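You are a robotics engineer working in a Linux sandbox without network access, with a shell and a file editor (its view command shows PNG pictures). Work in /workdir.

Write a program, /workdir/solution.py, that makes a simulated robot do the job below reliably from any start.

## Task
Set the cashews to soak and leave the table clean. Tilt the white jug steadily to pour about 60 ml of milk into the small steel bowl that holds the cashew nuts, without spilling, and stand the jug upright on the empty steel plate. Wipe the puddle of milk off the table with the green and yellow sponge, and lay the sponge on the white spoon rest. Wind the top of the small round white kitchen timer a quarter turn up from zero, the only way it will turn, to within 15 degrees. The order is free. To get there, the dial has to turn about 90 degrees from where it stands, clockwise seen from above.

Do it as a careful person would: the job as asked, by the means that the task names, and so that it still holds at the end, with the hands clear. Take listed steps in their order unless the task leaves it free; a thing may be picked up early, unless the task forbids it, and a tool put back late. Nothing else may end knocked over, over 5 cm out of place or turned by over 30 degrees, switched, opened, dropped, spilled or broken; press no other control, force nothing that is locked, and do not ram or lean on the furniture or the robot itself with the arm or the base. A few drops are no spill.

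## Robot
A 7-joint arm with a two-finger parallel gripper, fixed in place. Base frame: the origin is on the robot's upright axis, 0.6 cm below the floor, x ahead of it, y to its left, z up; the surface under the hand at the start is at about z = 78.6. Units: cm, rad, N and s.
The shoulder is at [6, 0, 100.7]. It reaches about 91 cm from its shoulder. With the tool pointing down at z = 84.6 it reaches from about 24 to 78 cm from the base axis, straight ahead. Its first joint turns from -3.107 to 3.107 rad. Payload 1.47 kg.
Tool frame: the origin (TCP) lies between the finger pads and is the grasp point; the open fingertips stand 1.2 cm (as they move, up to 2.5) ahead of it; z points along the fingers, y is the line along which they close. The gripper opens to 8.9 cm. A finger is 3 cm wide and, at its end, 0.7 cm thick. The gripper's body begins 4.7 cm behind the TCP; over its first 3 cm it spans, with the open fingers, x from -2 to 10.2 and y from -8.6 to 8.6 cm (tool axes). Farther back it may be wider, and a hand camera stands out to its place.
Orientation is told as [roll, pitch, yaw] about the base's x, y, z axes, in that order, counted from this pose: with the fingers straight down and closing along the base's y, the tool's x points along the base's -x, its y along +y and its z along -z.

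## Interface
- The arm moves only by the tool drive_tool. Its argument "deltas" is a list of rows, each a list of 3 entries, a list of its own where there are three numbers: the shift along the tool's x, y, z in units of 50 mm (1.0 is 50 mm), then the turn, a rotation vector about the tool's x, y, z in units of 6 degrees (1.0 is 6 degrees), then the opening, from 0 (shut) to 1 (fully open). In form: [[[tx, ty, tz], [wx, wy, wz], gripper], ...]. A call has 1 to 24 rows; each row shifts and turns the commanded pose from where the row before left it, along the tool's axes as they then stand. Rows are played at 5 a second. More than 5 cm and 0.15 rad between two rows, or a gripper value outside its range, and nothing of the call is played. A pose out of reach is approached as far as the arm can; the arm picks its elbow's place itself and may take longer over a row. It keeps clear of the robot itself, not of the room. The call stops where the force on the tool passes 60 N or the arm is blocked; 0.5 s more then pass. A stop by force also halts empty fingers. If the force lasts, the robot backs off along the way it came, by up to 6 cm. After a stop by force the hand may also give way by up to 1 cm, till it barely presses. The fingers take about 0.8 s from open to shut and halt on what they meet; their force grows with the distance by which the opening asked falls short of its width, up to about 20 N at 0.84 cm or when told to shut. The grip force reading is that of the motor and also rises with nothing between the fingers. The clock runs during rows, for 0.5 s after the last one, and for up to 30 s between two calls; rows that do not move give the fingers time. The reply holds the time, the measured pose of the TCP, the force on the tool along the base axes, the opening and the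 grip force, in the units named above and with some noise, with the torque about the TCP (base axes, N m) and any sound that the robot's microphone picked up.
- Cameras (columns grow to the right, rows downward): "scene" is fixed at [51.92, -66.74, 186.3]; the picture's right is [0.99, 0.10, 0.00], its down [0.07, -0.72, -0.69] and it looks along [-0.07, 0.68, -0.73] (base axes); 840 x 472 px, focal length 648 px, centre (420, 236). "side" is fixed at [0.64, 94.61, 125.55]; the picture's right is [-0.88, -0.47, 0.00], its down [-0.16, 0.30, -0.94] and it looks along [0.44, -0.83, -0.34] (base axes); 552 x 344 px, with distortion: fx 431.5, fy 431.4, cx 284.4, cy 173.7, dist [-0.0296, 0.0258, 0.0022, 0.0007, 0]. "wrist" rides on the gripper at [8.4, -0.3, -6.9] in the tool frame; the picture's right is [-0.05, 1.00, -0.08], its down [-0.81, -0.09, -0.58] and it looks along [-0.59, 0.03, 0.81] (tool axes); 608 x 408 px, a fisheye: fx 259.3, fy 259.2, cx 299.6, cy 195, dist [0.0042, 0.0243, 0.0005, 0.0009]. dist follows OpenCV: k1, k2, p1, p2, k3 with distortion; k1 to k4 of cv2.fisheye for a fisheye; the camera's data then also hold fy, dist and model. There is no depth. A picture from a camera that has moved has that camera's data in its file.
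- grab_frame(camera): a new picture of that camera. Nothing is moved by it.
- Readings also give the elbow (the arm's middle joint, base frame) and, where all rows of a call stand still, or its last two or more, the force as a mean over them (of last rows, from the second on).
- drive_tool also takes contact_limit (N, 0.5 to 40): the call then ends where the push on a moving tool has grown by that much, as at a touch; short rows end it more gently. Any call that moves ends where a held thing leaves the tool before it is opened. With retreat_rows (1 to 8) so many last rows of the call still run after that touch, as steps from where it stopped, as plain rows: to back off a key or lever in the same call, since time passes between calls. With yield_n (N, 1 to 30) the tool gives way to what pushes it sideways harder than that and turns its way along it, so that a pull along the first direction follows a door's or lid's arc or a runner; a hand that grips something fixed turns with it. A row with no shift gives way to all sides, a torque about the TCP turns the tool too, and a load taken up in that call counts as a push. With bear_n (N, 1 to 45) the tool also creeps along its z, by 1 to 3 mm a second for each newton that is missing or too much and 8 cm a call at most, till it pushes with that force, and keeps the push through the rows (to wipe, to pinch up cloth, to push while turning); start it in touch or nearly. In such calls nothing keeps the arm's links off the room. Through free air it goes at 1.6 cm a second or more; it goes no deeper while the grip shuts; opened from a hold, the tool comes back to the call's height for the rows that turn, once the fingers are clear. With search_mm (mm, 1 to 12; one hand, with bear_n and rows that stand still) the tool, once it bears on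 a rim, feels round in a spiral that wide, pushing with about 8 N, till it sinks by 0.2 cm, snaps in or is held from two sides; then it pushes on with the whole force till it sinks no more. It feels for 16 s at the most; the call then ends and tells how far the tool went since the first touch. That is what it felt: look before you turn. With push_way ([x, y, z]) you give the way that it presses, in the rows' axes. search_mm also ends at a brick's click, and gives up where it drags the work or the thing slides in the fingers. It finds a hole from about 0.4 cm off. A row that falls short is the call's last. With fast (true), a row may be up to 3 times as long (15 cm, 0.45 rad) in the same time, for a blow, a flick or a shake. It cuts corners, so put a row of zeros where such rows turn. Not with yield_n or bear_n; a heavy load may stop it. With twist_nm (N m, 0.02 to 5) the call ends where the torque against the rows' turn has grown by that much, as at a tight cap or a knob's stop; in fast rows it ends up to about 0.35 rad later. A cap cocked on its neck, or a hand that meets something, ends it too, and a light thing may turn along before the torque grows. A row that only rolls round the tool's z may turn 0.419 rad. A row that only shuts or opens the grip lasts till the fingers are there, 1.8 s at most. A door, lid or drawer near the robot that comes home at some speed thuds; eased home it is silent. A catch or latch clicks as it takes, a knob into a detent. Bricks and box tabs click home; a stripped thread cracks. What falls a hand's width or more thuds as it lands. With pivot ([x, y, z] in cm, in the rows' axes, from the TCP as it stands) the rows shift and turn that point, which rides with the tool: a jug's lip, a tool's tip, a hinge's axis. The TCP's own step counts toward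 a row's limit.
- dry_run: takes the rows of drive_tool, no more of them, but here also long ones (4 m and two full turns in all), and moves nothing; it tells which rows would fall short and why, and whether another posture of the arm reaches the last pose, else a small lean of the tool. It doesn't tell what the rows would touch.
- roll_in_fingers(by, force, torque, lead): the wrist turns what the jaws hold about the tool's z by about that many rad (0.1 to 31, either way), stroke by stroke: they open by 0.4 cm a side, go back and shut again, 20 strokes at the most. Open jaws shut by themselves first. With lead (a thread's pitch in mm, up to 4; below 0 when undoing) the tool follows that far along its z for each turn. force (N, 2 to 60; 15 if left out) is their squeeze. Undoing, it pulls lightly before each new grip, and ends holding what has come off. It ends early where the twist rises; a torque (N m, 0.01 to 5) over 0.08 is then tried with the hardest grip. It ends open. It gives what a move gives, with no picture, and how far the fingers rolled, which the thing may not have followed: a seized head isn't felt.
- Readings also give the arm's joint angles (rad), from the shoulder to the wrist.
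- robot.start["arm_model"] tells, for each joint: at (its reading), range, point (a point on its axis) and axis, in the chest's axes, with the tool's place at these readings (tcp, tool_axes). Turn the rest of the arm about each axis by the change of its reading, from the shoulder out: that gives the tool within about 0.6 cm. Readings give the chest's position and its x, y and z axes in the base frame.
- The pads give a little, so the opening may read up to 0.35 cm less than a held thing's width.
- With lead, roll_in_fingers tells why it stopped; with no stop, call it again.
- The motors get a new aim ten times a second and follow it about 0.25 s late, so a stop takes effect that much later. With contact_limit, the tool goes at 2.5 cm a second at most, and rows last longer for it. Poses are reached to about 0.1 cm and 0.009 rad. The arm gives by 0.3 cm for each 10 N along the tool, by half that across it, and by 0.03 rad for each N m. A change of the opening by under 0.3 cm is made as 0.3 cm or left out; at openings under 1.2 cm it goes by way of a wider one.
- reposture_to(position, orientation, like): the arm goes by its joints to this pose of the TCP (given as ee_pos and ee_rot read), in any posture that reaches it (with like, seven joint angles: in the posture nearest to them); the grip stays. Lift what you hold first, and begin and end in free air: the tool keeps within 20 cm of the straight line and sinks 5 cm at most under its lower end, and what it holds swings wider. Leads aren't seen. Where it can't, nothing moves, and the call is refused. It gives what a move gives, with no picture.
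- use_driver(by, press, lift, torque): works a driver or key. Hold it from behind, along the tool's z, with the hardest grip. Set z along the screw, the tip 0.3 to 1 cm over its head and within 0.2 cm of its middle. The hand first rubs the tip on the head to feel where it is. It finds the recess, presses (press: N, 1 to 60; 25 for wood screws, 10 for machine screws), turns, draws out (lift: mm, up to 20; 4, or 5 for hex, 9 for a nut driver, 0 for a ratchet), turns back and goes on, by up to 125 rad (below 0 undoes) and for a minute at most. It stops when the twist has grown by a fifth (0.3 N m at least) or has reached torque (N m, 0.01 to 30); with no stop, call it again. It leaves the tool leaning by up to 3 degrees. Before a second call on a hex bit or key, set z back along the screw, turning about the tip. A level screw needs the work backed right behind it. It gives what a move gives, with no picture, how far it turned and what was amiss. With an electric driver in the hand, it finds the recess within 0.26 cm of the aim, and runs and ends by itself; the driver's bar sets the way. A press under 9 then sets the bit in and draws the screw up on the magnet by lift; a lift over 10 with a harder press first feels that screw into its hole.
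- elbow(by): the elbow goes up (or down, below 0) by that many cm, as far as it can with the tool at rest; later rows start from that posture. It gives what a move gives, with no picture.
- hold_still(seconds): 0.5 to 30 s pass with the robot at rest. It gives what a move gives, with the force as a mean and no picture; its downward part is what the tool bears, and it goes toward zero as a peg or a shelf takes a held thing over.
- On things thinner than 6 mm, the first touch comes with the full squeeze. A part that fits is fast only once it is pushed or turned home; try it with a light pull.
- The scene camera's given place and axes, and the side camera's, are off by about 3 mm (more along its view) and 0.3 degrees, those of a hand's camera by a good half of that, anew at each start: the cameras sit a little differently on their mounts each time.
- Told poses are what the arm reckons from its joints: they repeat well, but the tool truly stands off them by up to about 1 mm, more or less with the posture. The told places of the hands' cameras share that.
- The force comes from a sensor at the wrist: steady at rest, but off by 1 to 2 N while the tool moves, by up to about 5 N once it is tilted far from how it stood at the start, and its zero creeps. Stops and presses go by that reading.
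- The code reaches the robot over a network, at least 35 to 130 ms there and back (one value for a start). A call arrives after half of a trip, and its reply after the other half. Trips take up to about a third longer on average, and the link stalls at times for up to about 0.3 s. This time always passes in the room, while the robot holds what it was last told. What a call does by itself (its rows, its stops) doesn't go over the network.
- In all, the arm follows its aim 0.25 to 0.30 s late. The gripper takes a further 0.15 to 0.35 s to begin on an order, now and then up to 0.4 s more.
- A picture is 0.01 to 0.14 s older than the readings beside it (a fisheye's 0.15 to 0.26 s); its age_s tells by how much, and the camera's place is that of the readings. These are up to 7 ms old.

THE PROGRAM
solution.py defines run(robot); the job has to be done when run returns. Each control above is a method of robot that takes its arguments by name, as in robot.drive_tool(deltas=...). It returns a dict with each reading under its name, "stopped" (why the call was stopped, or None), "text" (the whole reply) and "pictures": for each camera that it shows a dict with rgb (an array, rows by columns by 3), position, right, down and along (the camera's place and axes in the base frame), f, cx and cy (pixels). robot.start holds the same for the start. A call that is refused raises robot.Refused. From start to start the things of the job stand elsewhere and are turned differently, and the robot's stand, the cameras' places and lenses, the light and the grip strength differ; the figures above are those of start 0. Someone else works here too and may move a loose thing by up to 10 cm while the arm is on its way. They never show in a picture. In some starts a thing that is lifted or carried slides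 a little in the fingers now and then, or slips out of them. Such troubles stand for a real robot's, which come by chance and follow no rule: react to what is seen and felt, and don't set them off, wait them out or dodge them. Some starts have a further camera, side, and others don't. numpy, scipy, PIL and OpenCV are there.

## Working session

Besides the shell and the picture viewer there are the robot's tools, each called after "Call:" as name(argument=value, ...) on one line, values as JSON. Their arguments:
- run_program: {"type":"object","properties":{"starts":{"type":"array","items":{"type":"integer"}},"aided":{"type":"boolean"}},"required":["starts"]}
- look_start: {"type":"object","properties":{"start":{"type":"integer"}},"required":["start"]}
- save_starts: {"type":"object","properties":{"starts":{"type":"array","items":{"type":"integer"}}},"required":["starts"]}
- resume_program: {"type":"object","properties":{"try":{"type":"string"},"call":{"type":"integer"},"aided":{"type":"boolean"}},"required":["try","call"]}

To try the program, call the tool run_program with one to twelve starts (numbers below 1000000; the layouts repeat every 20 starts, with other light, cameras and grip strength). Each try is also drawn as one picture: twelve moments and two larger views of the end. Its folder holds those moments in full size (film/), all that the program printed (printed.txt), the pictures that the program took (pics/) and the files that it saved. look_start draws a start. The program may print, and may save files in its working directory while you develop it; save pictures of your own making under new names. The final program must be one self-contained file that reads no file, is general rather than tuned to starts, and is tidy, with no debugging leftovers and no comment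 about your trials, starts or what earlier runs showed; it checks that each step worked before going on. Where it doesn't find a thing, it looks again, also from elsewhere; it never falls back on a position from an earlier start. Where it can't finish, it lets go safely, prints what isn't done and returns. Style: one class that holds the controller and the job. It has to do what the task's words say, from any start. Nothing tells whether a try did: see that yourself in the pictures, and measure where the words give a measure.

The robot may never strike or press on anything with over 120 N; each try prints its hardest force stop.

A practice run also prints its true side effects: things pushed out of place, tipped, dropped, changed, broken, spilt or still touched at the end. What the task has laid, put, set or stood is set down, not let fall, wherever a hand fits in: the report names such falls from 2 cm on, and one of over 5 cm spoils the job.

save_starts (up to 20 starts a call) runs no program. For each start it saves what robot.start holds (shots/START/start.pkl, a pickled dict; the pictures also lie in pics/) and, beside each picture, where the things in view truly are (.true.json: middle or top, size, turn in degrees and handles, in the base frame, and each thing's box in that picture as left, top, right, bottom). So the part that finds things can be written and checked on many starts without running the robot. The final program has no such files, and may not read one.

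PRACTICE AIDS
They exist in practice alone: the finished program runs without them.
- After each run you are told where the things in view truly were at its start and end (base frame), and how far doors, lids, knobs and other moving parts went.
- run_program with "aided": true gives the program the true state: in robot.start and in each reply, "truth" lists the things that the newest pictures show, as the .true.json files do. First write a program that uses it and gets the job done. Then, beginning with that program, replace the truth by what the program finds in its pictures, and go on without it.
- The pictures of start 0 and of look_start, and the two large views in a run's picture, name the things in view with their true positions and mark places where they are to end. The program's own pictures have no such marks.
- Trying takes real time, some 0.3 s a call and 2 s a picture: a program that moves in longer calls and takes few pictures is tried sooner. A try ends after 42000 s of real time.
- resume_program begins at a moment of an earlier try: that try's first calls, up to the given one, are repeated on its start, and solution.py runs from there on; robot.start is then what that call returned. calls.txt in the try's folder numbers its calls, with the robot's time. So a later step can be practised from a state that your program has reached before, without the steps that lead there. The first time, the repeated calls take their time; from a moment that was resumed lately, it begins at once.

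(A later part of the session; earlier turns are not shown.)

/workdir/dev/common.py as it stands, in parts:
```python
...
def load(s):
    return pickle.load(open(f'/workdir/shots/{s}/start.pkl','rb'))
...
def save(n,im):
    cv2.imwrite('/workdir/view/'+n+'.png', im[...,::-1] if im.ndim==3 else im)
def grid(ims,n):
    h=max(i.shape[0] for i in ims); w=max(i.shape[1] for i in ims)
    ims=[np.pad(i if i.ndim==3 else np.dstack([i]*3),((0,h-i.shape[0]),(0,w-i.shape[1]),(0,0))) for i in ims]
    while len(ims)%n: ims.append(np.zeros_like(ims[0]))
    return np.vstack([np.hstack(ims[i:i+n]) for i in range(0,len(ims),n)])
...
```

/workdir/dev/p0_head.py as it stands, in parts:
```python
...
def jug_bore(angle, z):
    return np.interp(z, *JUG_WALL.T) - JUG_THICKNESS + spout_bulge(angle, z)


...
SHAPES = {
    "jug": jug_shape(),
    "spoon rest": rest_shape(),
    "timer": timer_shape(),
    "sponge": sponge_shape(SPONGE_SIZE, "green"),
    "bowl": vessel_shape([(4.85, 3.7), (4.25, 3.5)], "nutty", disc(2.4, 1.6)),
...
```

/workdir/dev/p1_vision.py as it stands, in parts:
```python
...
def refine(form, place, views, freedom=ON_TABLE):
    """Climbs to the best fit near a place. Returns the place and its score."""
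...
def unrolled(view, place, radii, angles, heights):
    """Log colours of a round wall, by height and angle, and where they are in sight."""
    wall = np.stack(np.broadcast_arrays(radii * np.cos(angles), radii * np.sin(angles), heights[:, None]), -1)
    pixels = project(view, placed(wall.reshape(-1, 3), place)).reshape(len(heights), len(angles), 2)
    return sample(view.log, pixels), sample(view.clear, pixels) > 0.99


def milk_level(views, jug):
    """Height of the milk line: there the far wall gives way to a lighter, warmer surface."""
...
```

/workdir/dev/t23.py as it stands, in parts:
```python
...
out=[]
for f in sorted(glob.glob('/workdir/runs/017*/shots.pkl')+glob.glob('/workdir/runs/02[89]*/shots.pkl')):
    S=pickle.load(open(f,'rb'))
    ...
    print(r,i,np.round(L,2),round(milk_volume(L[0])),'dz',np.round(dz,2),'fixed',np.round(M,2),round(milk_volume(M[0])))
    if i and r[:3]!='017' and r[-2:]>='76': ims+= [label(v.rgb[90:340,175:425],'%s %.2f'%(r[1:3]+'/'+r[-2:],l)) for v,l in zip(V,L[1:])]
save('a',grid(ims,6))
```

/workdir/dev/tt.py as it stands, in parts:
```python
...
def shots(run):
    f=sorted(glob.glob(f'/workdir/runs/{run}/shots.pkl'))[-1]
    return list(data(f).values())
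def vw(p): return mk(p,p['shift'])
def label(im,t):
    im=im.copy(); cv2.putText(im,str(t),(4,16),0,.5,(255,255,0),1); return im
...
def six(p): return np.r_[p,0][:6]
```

Call:
run_program(starts=[77,79,81,82], aided=true)

```text
start 77: the program ran to its end; ended at 237 s after 162 calls; force stops 0; side effects: none; picture: runs/030_start77/film.png
truly, at the start (base frame, cm): milk jug middle [61.9, -9.2, 83.6], turned 58.0 degrees; cashew bowl middle [51.9, -0.1, 80.6], turned -115.0 degrees; steel serving plate middle [75.5, 13.3, 79.8], turned -62.0 degrees; sponge middle [39.1, 25.0, 80.2]; spoon rest middle [64.8, 28.8, 80.0], turned -141.0 degrees; dial middle [12.1, 34.2, 83.3], turned to 0.0 degrees (shut 0.0, open 355.0); cashew middle [51.1, -2.1, 79.4], turned -98.0 degrees; cashew middle [51.7, -0.6, 79.4], turned -88.0 degrees; cashew middle [53.7, -0.9, 79.4], turned -3.0 degrees; cashew middle [51.9, 0.8, 79.5], turned 88.0 degrees; cashew middle [50.0, 0.7, 79.4], turned 176.0 degrees; cashew middle [52.7, 1.8, 79.4], turned 85.0 degrees
truly, at the end (base frame, cm): milk jug middle [73.2, 12.1, 84.0], turned -86.0 degrees; cashew bowl middle [51.9, -0.1, 80.6], turned -115.0 degrees; steel serving plate middle [75.5, 13.3, 79.8], turned -62.0 degrees; sponge middle [63.8, 27.3, 81.7]; spoon rest middle [65.0, 28.5, 80.0], turned -141.0 degrees; dial middle [12.4, 34.8, 83.3], turned to 92.9 degrees (shut 0.0, open 355.0); kitchen timer middle [12.4, 34.8, 80.3], turned -74.0 degrees; power key middle [30.4, 55.5, 84.5], slid to -0.0 (shut 0.0, open 0.1); menu key middle [28.7, 57.5, 84.5], slid to -0.0 (shut 0.0, open 0.1); up key middle [27.2, 59.4, 84.5], slid to -0.0 (shut 0.0, open 0.1); down key middle [20.1, 68.3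, 84.5], slid to -0.0 (shut 0.0, open 0.1); timer key middle [18.7, 70.1, 84.5], slid to -0.0 (shut 0.0, open 0.1); lock key middle [17.1, 72.1, 84.5], slid to -0.0 (shut 0.0, open 0.1); plantain slice middle [48.6, 41.3, 79.5]; plantain slice middle [49.7, 43.3, 80.6]; plantain slice middle [50.5, 36.1, 79.9]
truly, parts that move: dial turns from 0 (shut) to 355 (open) degrees: 0 at the start, 0 to 94.2 on the way, 92.9 at the end; power key slides from 0 (shut) to 1 (open) mm: -0 at the start, -0 to -0 on the way, -0 at the end; menu key slides from 0 (shut) to 1 (open) mm: -0 at the start, -0 to -0 on the way, -0 at the end; up key slides from 0 (shut) to 1 (open) mm: -0 at the start, -0 to -0 on the way, -0 at the end; down key slides from 0 (shut) to 1 (open) mm: -0 at the start, -0 to -0 on the way, -0 at the end; timer key slides from 0 (shut) to 1 (open) mm: -0 at the start, -0 to -0 on the way, -0 at the end; lock key slides from 0 (shut) to 1 (open) mm: -0 at the start, -0 to -0 on the way, -0 at the end
poured 63 ml
wound the timer to 94 degrees
all done

start 79: the program ran to its end; ended at 247 s after 170 calls; force stops 0; side effects: none; picture: runs/030_start79/film.png
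truly, at the start (base frame, cm): milk jug middle [46.2, -4.1, 83.9], turned 138.0 degrees; cashew bowl middle [47.0, 15.0, 80.9], turned 34.0 degrees; steel serving plate middle [64.1, 26.9, 80.1], turned -44.0 degrees; sponge middle [26.3, 42.5, 80.5]; spoon rest middle [54.6, 41.0, 80.3], turned -152.0 degrees; dial middle [10.8, 37.5, 83.6], turned to 0.0 degrees (shut 0.0, open 355.0); kitchen timer middle [10.8, 37.5, 80.6], turned 9.0 degrees; plantain slice middle [37.7, 46.1, 80.2]; plantain slice middle [37.3, 49.1, 80.6]; plantain slice middle [35.0, 51.0, 79.8]; plantain slice middle [35.9, 53.1, 80.9]; plantain slice middle [41.0, 48.1, 79.8]; cashew middle [45.8, 16.6, 79.7], turned 146.0 degrees; yellow bowl middle [39.6, 51.9, 81.4], turned -43.0 degrees; cashew middle [45.3, 13.7, 79.7], turned -126.0 degrees; plantain slice middle [39.7, 51.7, 79.9]
truly, at the end (base frame, cm): milk jug middle [64.5, 26.1, 84.3], turned -72.0 degrees; cashew bowl middle [47.0, 15.0, 80.9], turned 34.0 degrees; steel serving plate middle [64.1, 26.9, 80.1], turned -44.0 degrees; sponge middle [53.0, 40.6, 82.0]; spoon rest middle [54.6, 41.0, 80.3], turned -152.0 degrees; dial middle [10.5, 38.4, 83.6], turned to 84.6 degrees (shut 0.0, open 355.0); kitchen timer middle [10.5, 38.4, 80.6], turned 2.0 degrees; power key middle [15.0, 62.5, 84.8], slid to -0.0 (shut 0.0, open 0.1); menu key middle [13.1, 64.3, 84.8], slid to -0.0 (shut 0.0, open 0.1); up key middle [11.4, 65.9, 84.8], slid to -0.0 (shut 0.0, open 0.1); plantain slice middle [35.0, 51.0, 79.8]; plantain slice middle [37.7, 46.1, 80.2]; plantain slice middle [37.3, 49.1, 80.6]; plantain slice middle [35.9, 53.1, 80.9]; plantain slice middle [35.8, 56.1, 80.0]; yellow bowl middle [39.6, 51.9, 81.4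], turned -43.0 degrees
truly, parts that move: dial turns from 0 (shut) to 355 (open) degrees: 0 at the start, 0 to 85.7 on the way, 84.6 at the end; power key slides from 0 (shut) to 1 (open) mm: -0 at the start, -0 to -0 on the way, -0 at the end; menu key slides from 0 (shut) to 1 (open) mm: -0 at the start, -0 to -0 on the way, -0 at the end; up key slides from 0 (shut) to 1 (open) mm: -0 at the start, -0 to -0 on the way, -0 at the end
poured 63 ml
wound the timer to 85 degrees
all done

start 81: the program ran to its end; ended at 253 s after 163 calls; force stops 0; side effects: none; picture: runs/030_start81/film.png
truly, at the start (base frame, cm): milk jug middle [63.4, 5.2, 83.9], turned -74.0 degrees; cashew bowl middle [53.3, 13.0, 81.0], turned -38.0 degrees; steel serving plate middle [70.1, 27.2, 80.1], turned -47.0 degrees; sponge middle [22.4, 28.9, 80.6]; spoon rest middle [54.0, 37.2, 80.3], turned -146.0 degrees; dial middle [36.2, 38.6, 83.7], turned to 0.0 degrees (shut 0.0, open 355.0); kitchen timer middle [36.2, 38.6, 80.7], turned -105.0 degrees; cashew middle [51.6, 14.3, 79.7], turned 163.0 degrees; cashew middle [52.5, 13.3, 79.9], turned 166.0 degrees; cashew middle [54.5, 14.6, 79.7], turned 74.0 degrees; cashew middle [53.7, 12.8, 79.7], turned -11.0 degrees; cashew middle [52.1, 11.4, 79.7], turned -106.0 degrees; cashew middle [55.1, 11.8, 79.7], turned -20.0 degrees; plantain slice middle [45.1, 46.9, 80.3]; plantain slice middle [45.1, 49.9, 80.7]; plantain slice middle [48.7, 48.5, 79.9]
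truly, at the end (base frame, cm): milk jug middle [69.5, 26.1, 84.3], turned -74.0 degrees; cashew bowl middle [53.3, 13.0, 81.0], turned -38.0 degrees; steel serving plate middle [70.1, 27.2, 80.1], turned -47.0 degrees; sponge middle [52.9, 35.6, 82.1]; spoon rest middle [54.3, 36.9, 80.4], turned -146.0 degrees; dial middle [36.3, 38.7, 83.7], turned to 89.9 degrees (shut 0.0, open 355.0); kitchen timer middle [36.3, 38.7, 80.7], turned -107.0 degrees; plantain slice middle [45.1, 46.9, 80.3]; plantain slice middle [45.1, 49.9, 80.7]; plantain slice middle [43.0, 52.0, 79.9]; plantain slice middle [44.0, 54.0, 81.0]; plantain slice middle [48.7, 48.5, 79.9]; yellow bowl middle [47.6, 52.4, 81.5], turned -49.0 degrees; plantain slice middle [47.7, 52.2, 79.9]; plantain slice middle [52.3, 48.6, 80.2]; plantain slice middle [52.2, 51.7, 80.9]
truly, parts that move: dial turns from 0 (shut) to 355 (open) degrees: 0 at the start, 0 to 91.4 on the way, 89.9 at the end; power key slides from 0 (shut) to 1 (open) mm: -0 at the start, -0 to -0 on the way, -0 at the end; menu key slides from 0 (shut) to 1 (open) mm: -0 at the start, -0 to -0 on the way, -0 at the end; up key slides from 0 (shut) to 1 (open) mm: -0 at the start, -0 to -0 on the way, -0 at the end; down key slides from 0 (shut) to 1 (open) mm: -0 at the start, -0 to -0 on the way, -0 at the end
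poured 50 ml
wound the timer to 92 degrees
all done

start 82: the program ran to its end; ended at 244 s after 173 calls; force stops 0; side effects: none; picture: runs/030_start82/film.png
truly, at the start (base frame, cm): milk jug middle [51.5, -9.7, 83.5], turned -89.0 degrees; cashew bowl middle [53.9, 12.6, 80.5], turned 88.0 degrees; steel serving plate middle [66.9, 23.1, 79.7], turned -53.0 degrees; sponge middle [16.3, 33.0, 80.1]; spoon rest middle [57.8, 38.3, 79.9], turned -141.0 degrees; dial middle [23.9, 43.8, 83.3], turned to 0.0 degrees (shut 0.0, open 355.0); kitchen timer middle [23.9, 43.8, 80.2], turned 21.0 degrees; power key middle [22.2, 64.1, 84.4], slid to -0.0 (shut 0.0, open 0.1); menu key middle [20.5, 66.0, 84.4], slid to -0.0 (shut 0.0, open 0.1); up key middle [19.0, 67.8, 84.4], slid to -0.0 (shut 0.0, open 0.1); plantain slice middle [41.0, 50.6, 79.4]; plantain slice middle [42.0, 52.6, 80.6]; plantain slice middle [43.1, 48.5, 80.2]; plantain slice middle [43.1, 45.5, 79.8]; plantain slice middle [42.3, 55.6, 79.7]; yellow bowl middle [45.6, 51.0, 81.1], turned -49.0 degrees
truly, at the end (base frame, cm): milk jug middle [67.1, 22.4, 83.9], turned -76.0 degrees; cashew bowl middle [53.8, 12.6, 80.5], turned 88.0 degrees; steel serving plate middle [66.9, 23.1, 79.7], turned -53.0 degrees; sponge middle [57.0, 36.6, 81.6]; spoon rest middle [58.1, 37.9, 79.9], turned -141.0 degrees; dial middle [24.3, 43.7, 83.3], turned to 90.6 degrees (shut 0.0, open 355.0); kitchen timer middle [24.3, 43.7, 80.2], turned 17.0 degrees; power key middle [22.2, 64.1, 84.4], slid to -0.0 (shut 0.0, open 0.1); menu key middle [20.5, 66.0, 84.4], slid to -0.0 (shut 0.0, open 0.1); plantain slice middle [41.0, 50.6, 79.4]; plantain slice middle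 [43.1, 48.5, 80.2]; plantain slice middle [42.0, 52.6, 80.6]; plantain slice middle [43.1, 45.5, 79.8]; plantain slice middle [42.3, 55.6, 79.7]; yellow bowl middle [45.6, 51.0, 81.1], turned -49.0 degrees; plantain slice middle [45.7, 50.8, 79.5]
truly, parts that move: dial turns from 0 (shut) to 355 (open) degrees: 0 at the start, 0 to 92 on the way, 90.6 at the end; power key slides from 0 (shut) to 1 (open) mm: -0 at the start, -0 to -0 on the way, -0 at the end; menu key slides from 0 (shut) to 1 (open) mm: -0 at the start, -0 to -0 on the way, -0 at the end; up key slides from 0 (shut) to 1 (open) mm: -0 at the start, -0 to -0 on the way, -0 at the end; down key slides from 0 (shut) to 1 (open) mm: -0 at the start, -0 to -0 on the way, -0 at the end
poured 48 ml
wound the timer to 90 degrees
all done
```

```bash
cd /workdir/runs; for s in 77 79 81 82; do echo == $s; cut -c1-200 030_start$s/log.txt | grep -E 'check_hold|!!|feel_down|grip_jug| off|milk ' | grep -v ' op 4' | head -14; done; cd ../dev; sed -i "s#glob.glob('/workdir/runs/017\*/shots.pkl')+glob.glob('/workdir/runs/02\[89\]\*/shots.pkl')#glob.glob('/workdir/runs/030*/shots.pkl')#; s/v.rgb\[90:340,175:425\]/big(v.rgb[240:350,235:385],3)/; s/grid(ims,6)/grid(ims,4)/" t23.py; python t23.py
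```

```text
== 77
51.6 #8 feel_down 2.5 ->  5.39 [-0.2, -0.1, 0.3] true 5.27
53.6 #9 align_scene_camera ->  milk 210.41 table 78.52 [78.6, 80.9] [-0.56, 0.4, 0.0]
57.9 #9 grip_jug ->  6.0 7.3 28.0 [-0.4, 0.1, 0.4]
60.6 #10 check_hold -> False [0.01, 0.03, -6.0, 0.0, 0.0, -0.0] op 7.3 28.1 true-est [0.02, -0.06, 0.09] 0 est [0.0, 0.0] fit [-0.07, 0.03, -6.04, 0.0, 0.0, -0.0]
70.8 #12 check_hold -> False [0.01, 0.03, -6.0, 0.0, 0.0, -0.0] op 7.3 27.6 true-est [-0.03, 0.08, 0.04] 0 est [-0.29, 0.06] fit [0.05, 0.03, -5.8, 0.0, 0.0, -0.0]
77.3 #14 check_hold -> False [0.01, 0.03, -6.0, 0.0, 0.0, -0.0] op 7.3 28.4 true-est [-0.07, 0.05, 0.04] 31 est [31.28, -0.02] fit [0.01, 0.03, -5.84, -0.01, 0.0, -0.0]
86.5 #14 pour_milk -> 
95.9 #16 check_hold -> False [0.01, 0.03, -6.0, 0.0, 0.0, -0.0] op 7.3 28.0 true-est [0.01, 0.06, 0.0] 0 est [-0.34, -0.11] fit [0.01, 0.03, -5.84, 0.0, 0.0, -0.0]
  !!MOVED sponge [63.6, 27.9, 81.6] [63.8, 27.3, 81.7] None None hand [63.58, 27.82, 82.85, 0.68, 0.0, -0.0]
202.7 #35 feel_down 2.0 ->  8.69 [-0.2, 0.4, 0.4] true 8.61
222.0 #37 feel_down 2.0 ->  8.69 [-0.2, 0.3, 0.4] true 8.61
== 79
54.3 #8 feel_down 2.5 ->  5.68 [0.2, -0.2, 0.6] true 5.26
56.2 #9 align_scene_camera ->  milk 210.41 table 78.81 [78.9, 81.2] [0.14, 0.28, 0.0]
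60.3 #9 grip_jug ->  6.07 7.25 28.0 [0.1, 0.0, -0.2]
62.9 #10 check_hold -> False [-0.02, 0.02, -6.07, 0.0, -0.0, 0.0] op 7.25 28.4 true-est [-0.13, 0.04, 0.07] 0 est [0.0, 0.06] fit [-0.02, 0.02, -6.15, 0.01, -0.0, 0.0]
74.6 #12 check_hold -> False [-0.02, 0.02, -6.07, 0.0, -0.0, 0.0] op 7.25 28.4 true-est [-0.03, -0.09, 0.05] 0 est [-0.06, 0.0] fit [0.02, 0.02, -6.19, 0.01, -0.0, 0.0]
80.8 #14 check_hold -> False [-0.02, 0.02, -6.07, 0.0, -0.0, 0.0] op 7.25 27.4 true-est [0.06, -0.17, 0.05] 31 est [31.17, 0.12] fit [0.02, 0.02, -6.19, 0.0, -0.0, 0.0]
90.0 #14 pour_milk -> 
98.0 #16 check_hold -> False [-0.02, 0.02, -6.07, 0.0, -0.0, 0.0] op 7.25 28.0 true-est [0.03, -0.15, 0.05] 0 est [0.23, -0.0] fit [0.02, 0.02, -6.15, 0.01, -0.0, 0.0]
205.3 #36 feel_down 2.0 ->  8.69 [0.5, 0.0, 0.6] true 8.6
233.6 #39 feel_down 2.0 ->  8.68 [0.3, 0.3, 0.4] true 8.59
== 81
56.4 #8 feel_down 2.5 ->  5.43 [0.5, 0.2, 0.5] true 5.37
58.5 #9 align_scene_camera ->  milk 211.34 table 78.92 [78.9, 81.3] [-0.34, 0.4, 0.0]
63.0 #9 grip_jug ->  5.94 7.27 27.8 [0.5, 0.6, -0.2]
65.8 #10 check_hold -> False [-0.01, 0.0, -5.94, -0.0, -0.0, 0.0] op 7.27 27.7 true-est [-0.01, 0.03, 0.0] 0 est [-0.34, 0.11] fit [-0.01, 0.0, -5.78, 0.01, -0.0, 0.0]
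80.5 #12 check_hold -> False [-0.01, 0.0, -5.94, -0.0, -0.0, 0.0] op 7.27 27.9 true-est [0.03, 0.03, 0.01] 0 est [0.29, -0.11] fit [-0.01, 0.0, -5.78, -0.0, -0.0, 0.0]
87.2 #14 check_hold -> False [-0.01, 0.0, -5.94, -0.0, -0.0, 0.0] op 7.27 28.9 true-est [-0.04, -0.02, -0.03] 31 est [30.6, -0.08] fit [-0.09, 0.0, -5.98, -0.01, -0.0, 0.0]
96.7 #14 pour_milk -> 
105.3 #16 check_hold -> False [-0.01, 0.0, -5.94, -0.0, -0.0, 0.0] op 7.27 28.3 true-est [0.03, 0.02, 0.04] 0 est [0.11, 0.17] fit [-0.05, 0.0, -5.82, -0.0, -0.0, 0.0]
  !!MOVED sponge [52.8, 36.2, 82.0] [52.9, 35.6, 82.1] None None hand [52.8, 36.16, 83.25, 0.59, -0.0, -0.01]
217.2 #35 feel_down 2.0 ->  8.66 [-0.2, -0.1, 0.8] true 8.68
237.3 #37 feel_down 2.0 ->  8.67 [-0.5, -0.5, 1.1] true 8.69
== 82
49.5 #8 feel_down 2.5 ->  5.24 [0.1, 0.2, 0.3] true 5.3
51.4 #9 align_scene_camera ->  milk 212.27 table 78.45 [78.5, 80.9] [-0.02, -0.36, 0.0]
55.8 #9 grip_jug ->  6.01 7.28 24.4 [-0.5, 0.3, 0.5]
58.4 #10 check_hold -> False [0.07, -0.03, -6.01, 0.0, -0.0, -0.0] op 7.28 24.0 true-est [0.08, 0.02, -0.05] 0 est [-0.11, -0.11] fit [-0.05, -0.03, -6.13, 0.0, -0.0, -0.0]
67.9 #12 check_hold -> False [0.07, -0.03, -6.01, 0.0, -0.0, -0.0] op 7.28 23.7 true-est [-0.03, 0.1, 0.06] 0 est [0.17, 0.17] fit [-0.05, -0.03, -6.09, 0.0, -0.0, -0.0]
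74.1 #14 check_hold -> False [0.07, -0.03, -6.01, 0.0, -0.0, -0.0] op 7.28 24.2 true-est [-0.01, 0.03, -0.05] 31 est [30.6, 0.03] fit [-0.05, -0.03, -6.09, 0.0, -0.0, -0.0]
83.4 #14 pour_milk -> 
91.0 #16 check_hold -> False [0.07, -0.03, -6.01, 0.0, -0.0, -0.0] op 7.28 24.0 true-est [0.02, 0.03, 0.01] 0 est [-0.11, 0.0] fit [-0.05, -0.03, -6.09, 0.01, -0.0, -0.0]
211.3 #38 feel_down 2.0 ->  8.67 [-0.1, -0.1, 0.3] true 8.62
229.4 #40 feel_down 2.0 ->  8.69 [-0.1, -0.4, 0.6] true 8.64
030_start77 0 [7.26 7.26 7.26] 209 dz [-0.44 -0.36] fixed [7.26 7.26 7.26] 209
030_start77 1 [5.06 5.06 6.02] 148 dz [-0.04 -0.08] fixed [5.06 5.06 6.02] 148
030_start79 0 [7.3 7.3 7.3] 209 dz [-0.4  -0.08] fixed [7.3 7.3 7.3] 209
030_start79 1 [5.02 4.98 5.06] 146 dz [-0.12 -0.12] fixed [5.02 4.98 5.06] 146
030_start81 0 [7.38 7.42 7.38] 211 dz [0.04 0.04] fixed [7.38 7.42 7.38] 211
030_start81 1 [5.3  5.46 5.18] 155 dz [0.04 0.04] fixed [5.3  5.46 5.18] 155
030_start82 0 [7.38 7.42 7.34] 211 dz [-0.04 -0.04] fixed [7.38 7.42 7.34] 211
030_start82 1 [5.1  5.54 5.1 ] 149 dz [-0.08 -0.08] fixed [5.1  5.54 5.1 ] 149
```

View /workdir/view/a.png

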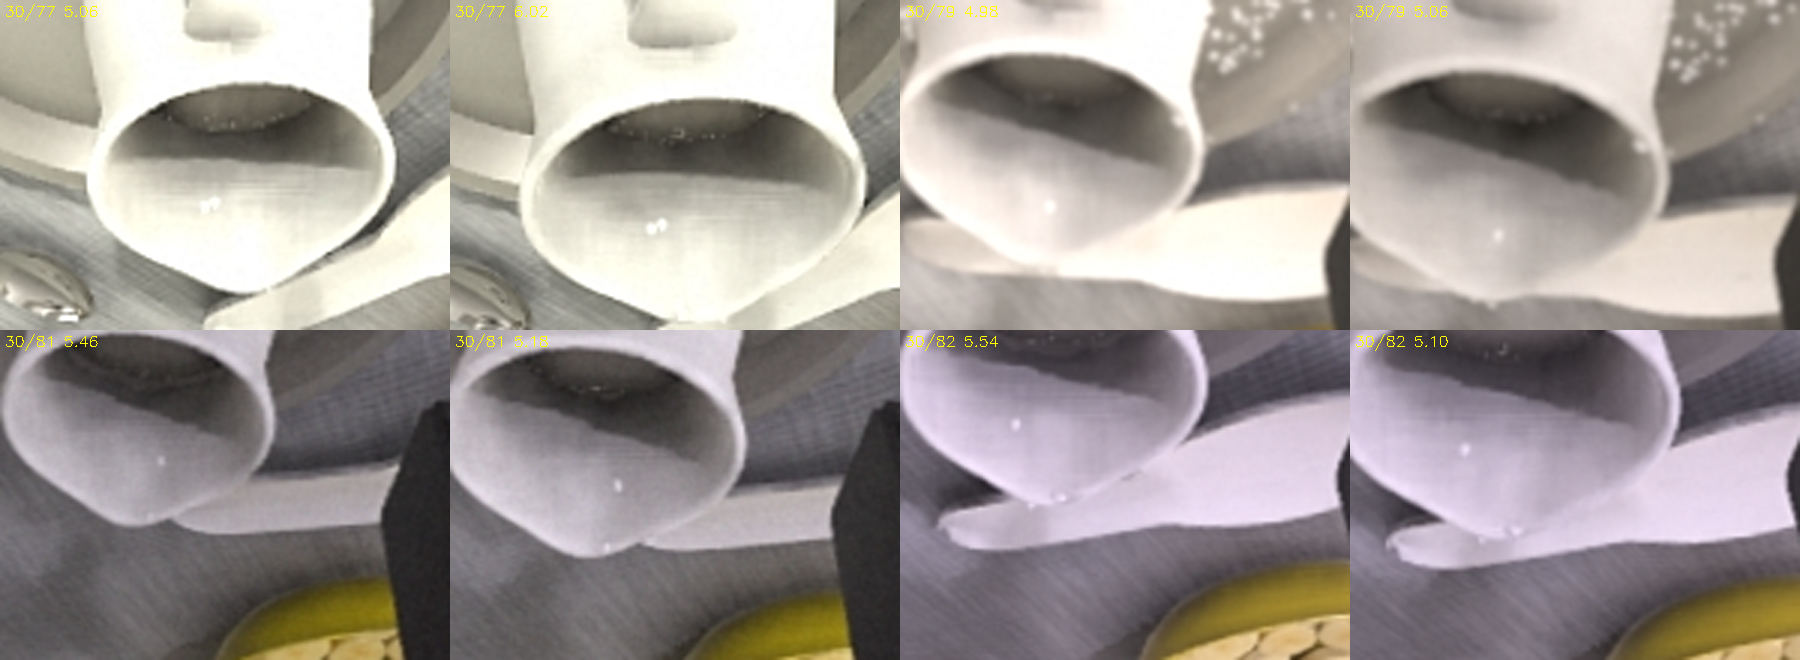

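```bash
cd /workdir/dev; cat > t24.py <<'E'
from tt import *
out=[]
for f in sorted(glob.glob('/workdir/runs/01[67]*/shots.pkl')+glob.glob('/workdir/runs/02[89]*/shots.pkl')+glob.glob('/workdir/runs/03*/shots.pkl')):
    S=pickle.load(open(f,'rb'))
    ks=[p for p in S if 'look_into_jug' in p['by'] and p.get('model')=='fisheye']
    prs=[(a,b) for a,b in zip(ks,ks[1:]) if 'close_in' in a['by'] and 'close_in' not in b['by']]
    for i,(a,b) in enumerate(prs):
        if (i==0 or 'take_jug' not in a['by']) and '016_' not in f: out.append((f.split('/')[-2],i,a,b))
pickle.dump(out,open('/workdir/view/levels.pkl','wb'))
ims=[]
H=np.arange(7,3.6,-.025); A=np.pi+np.linspace(-1,1,140)
for r,i,a,b in out:
    if not i: continue
    V=[vw({**p,'rgb':cv2.imdecode(p['rgb'],1)}) for p in (a,b)]; j=six(b['places']['jug']); j[2]=b['truth']['milk jug']['foot_top_z'][0]
    for k,v in enumerate(V):
        q=refine(SHAPES['jug'],j,[v])[0]; c,_=unrolled(v,q,jug_bore(A,H[:,None]),A,H)
        m=np.median(c[20:100,40:100]); im=np.uint8(np.clip(128+(c-m)*330,0,255)).copy()
        L=milk_level([v],j); y=int((7-L)/.025); im[y,:12]=(255,0,0); im[y,-12:]=(255,0,0)
        for z in (5,6): im[int((7-z)/.025),66:74]=(0,0,255)
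        ims.append(label(im,r[1:3]+'/'+r[-2:] if k==0 else ''))
save('a',grid(ims,12))
E
python t24.py; cat > t25.py <<'E'
from tt import *
S=shots('030_start79'); save('b',grid([label(S[k]['rgb'],k) for k in (14,15,16,17,25,26)],3))
E
python t25.py
```

```text
(no output)
```

View /workdir/view/a.png

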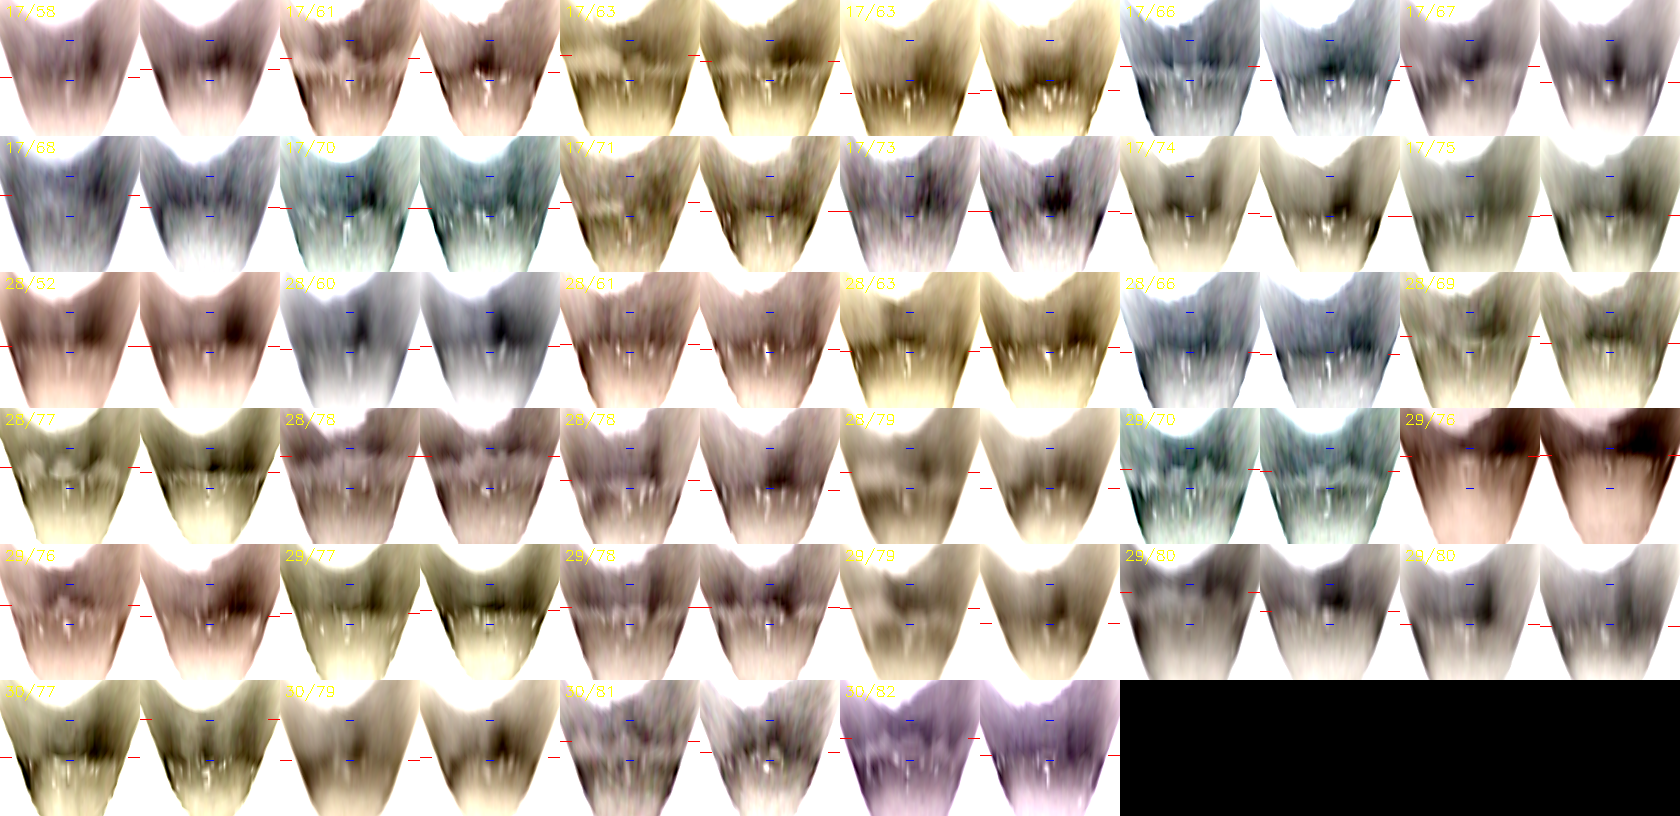

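View /workdir/view/b.png

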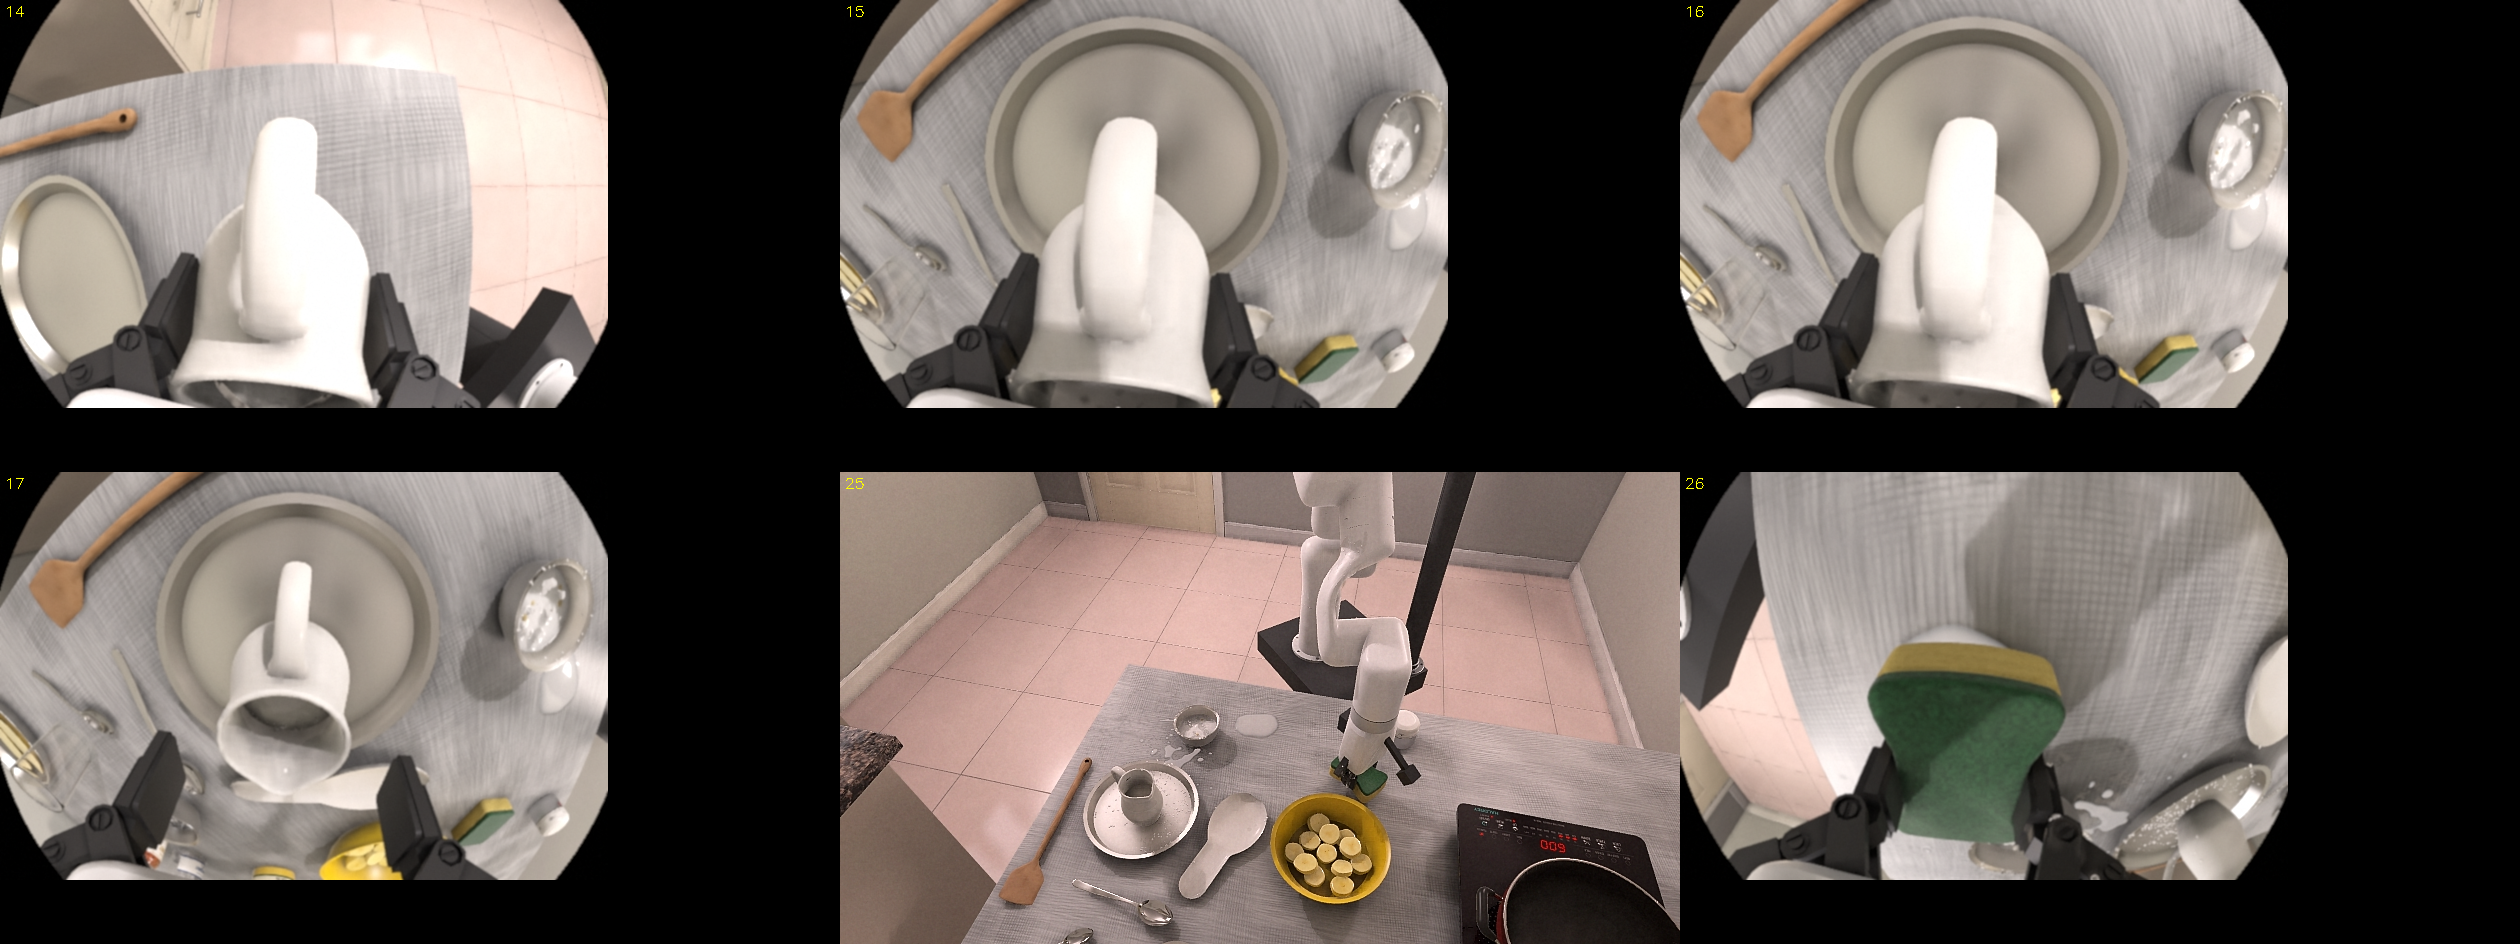

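```bash
cd /workdir/dev; cat > t25.py <<'E'
from tt import *
S=shots('030_start79'); save('b',grid([label(S[k]['rgb'],k) for k in (17,18,19,20,21,28)],3))
E
python t25.py; grep -E '#(1[6-9]|2[0-2]) ' ../runs/030_start79/log.txt | cut -c1-120; ls ../runs/030_start79 ../runs/030_start79/film; ls ../runs/011_start40; cat ../runs/011_start40/printed.txt | head
```

```text
98.0 #16 check_hold -> False [-0.02, 0.02, -6.07, 0.0, -0.0, 0.0] op 7.25 28.0 true-est [0.03, -0.15, 0.05] 0 est [0.23,
102.5 #16 touch_down ->  6.47 [0.1, -0.3, -2.0] 7.25 28.0
107.2 #17 track jug -> 0.21 [64.03, 27.88, 79.21, -1.25] 0.66 w
107.2 #17 stand_jug -> 
111.5 #18 track jug -> 0.04 [63.99, 27.88, 79.21, -1.25] 0.54 w
113.6 #19 soak_cashews -> 
113.6 #19 stand_jug -> 
118.6 #20 find_puddle -> 
121.9 #21 track sponge -> 0.11 [26.4, 42.68, 78.81, 4.9] 0.87 w
126.9 #22 track sponge -> 0.12 [26.36, 42.6, 78.81, 4.91] 0.7 w
../runs/030_start79:
calls.txt
film
film.png
log.txt
pics
printed.txt
shots.pkl
solution.py

../runs/030_start79/film:
00_0s.png
01_36s.png
02_50s.png
03_62s.png
04_76s.png
05_103s.png
06_115s.png
07_136s.png
08_157s.png
09_186s.png
10_210s.png
11_247s.png
calls.txt
film
film.png
log.txt
pics
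printed.txt
shots.pkl
solution.py
poured 76 ml
```

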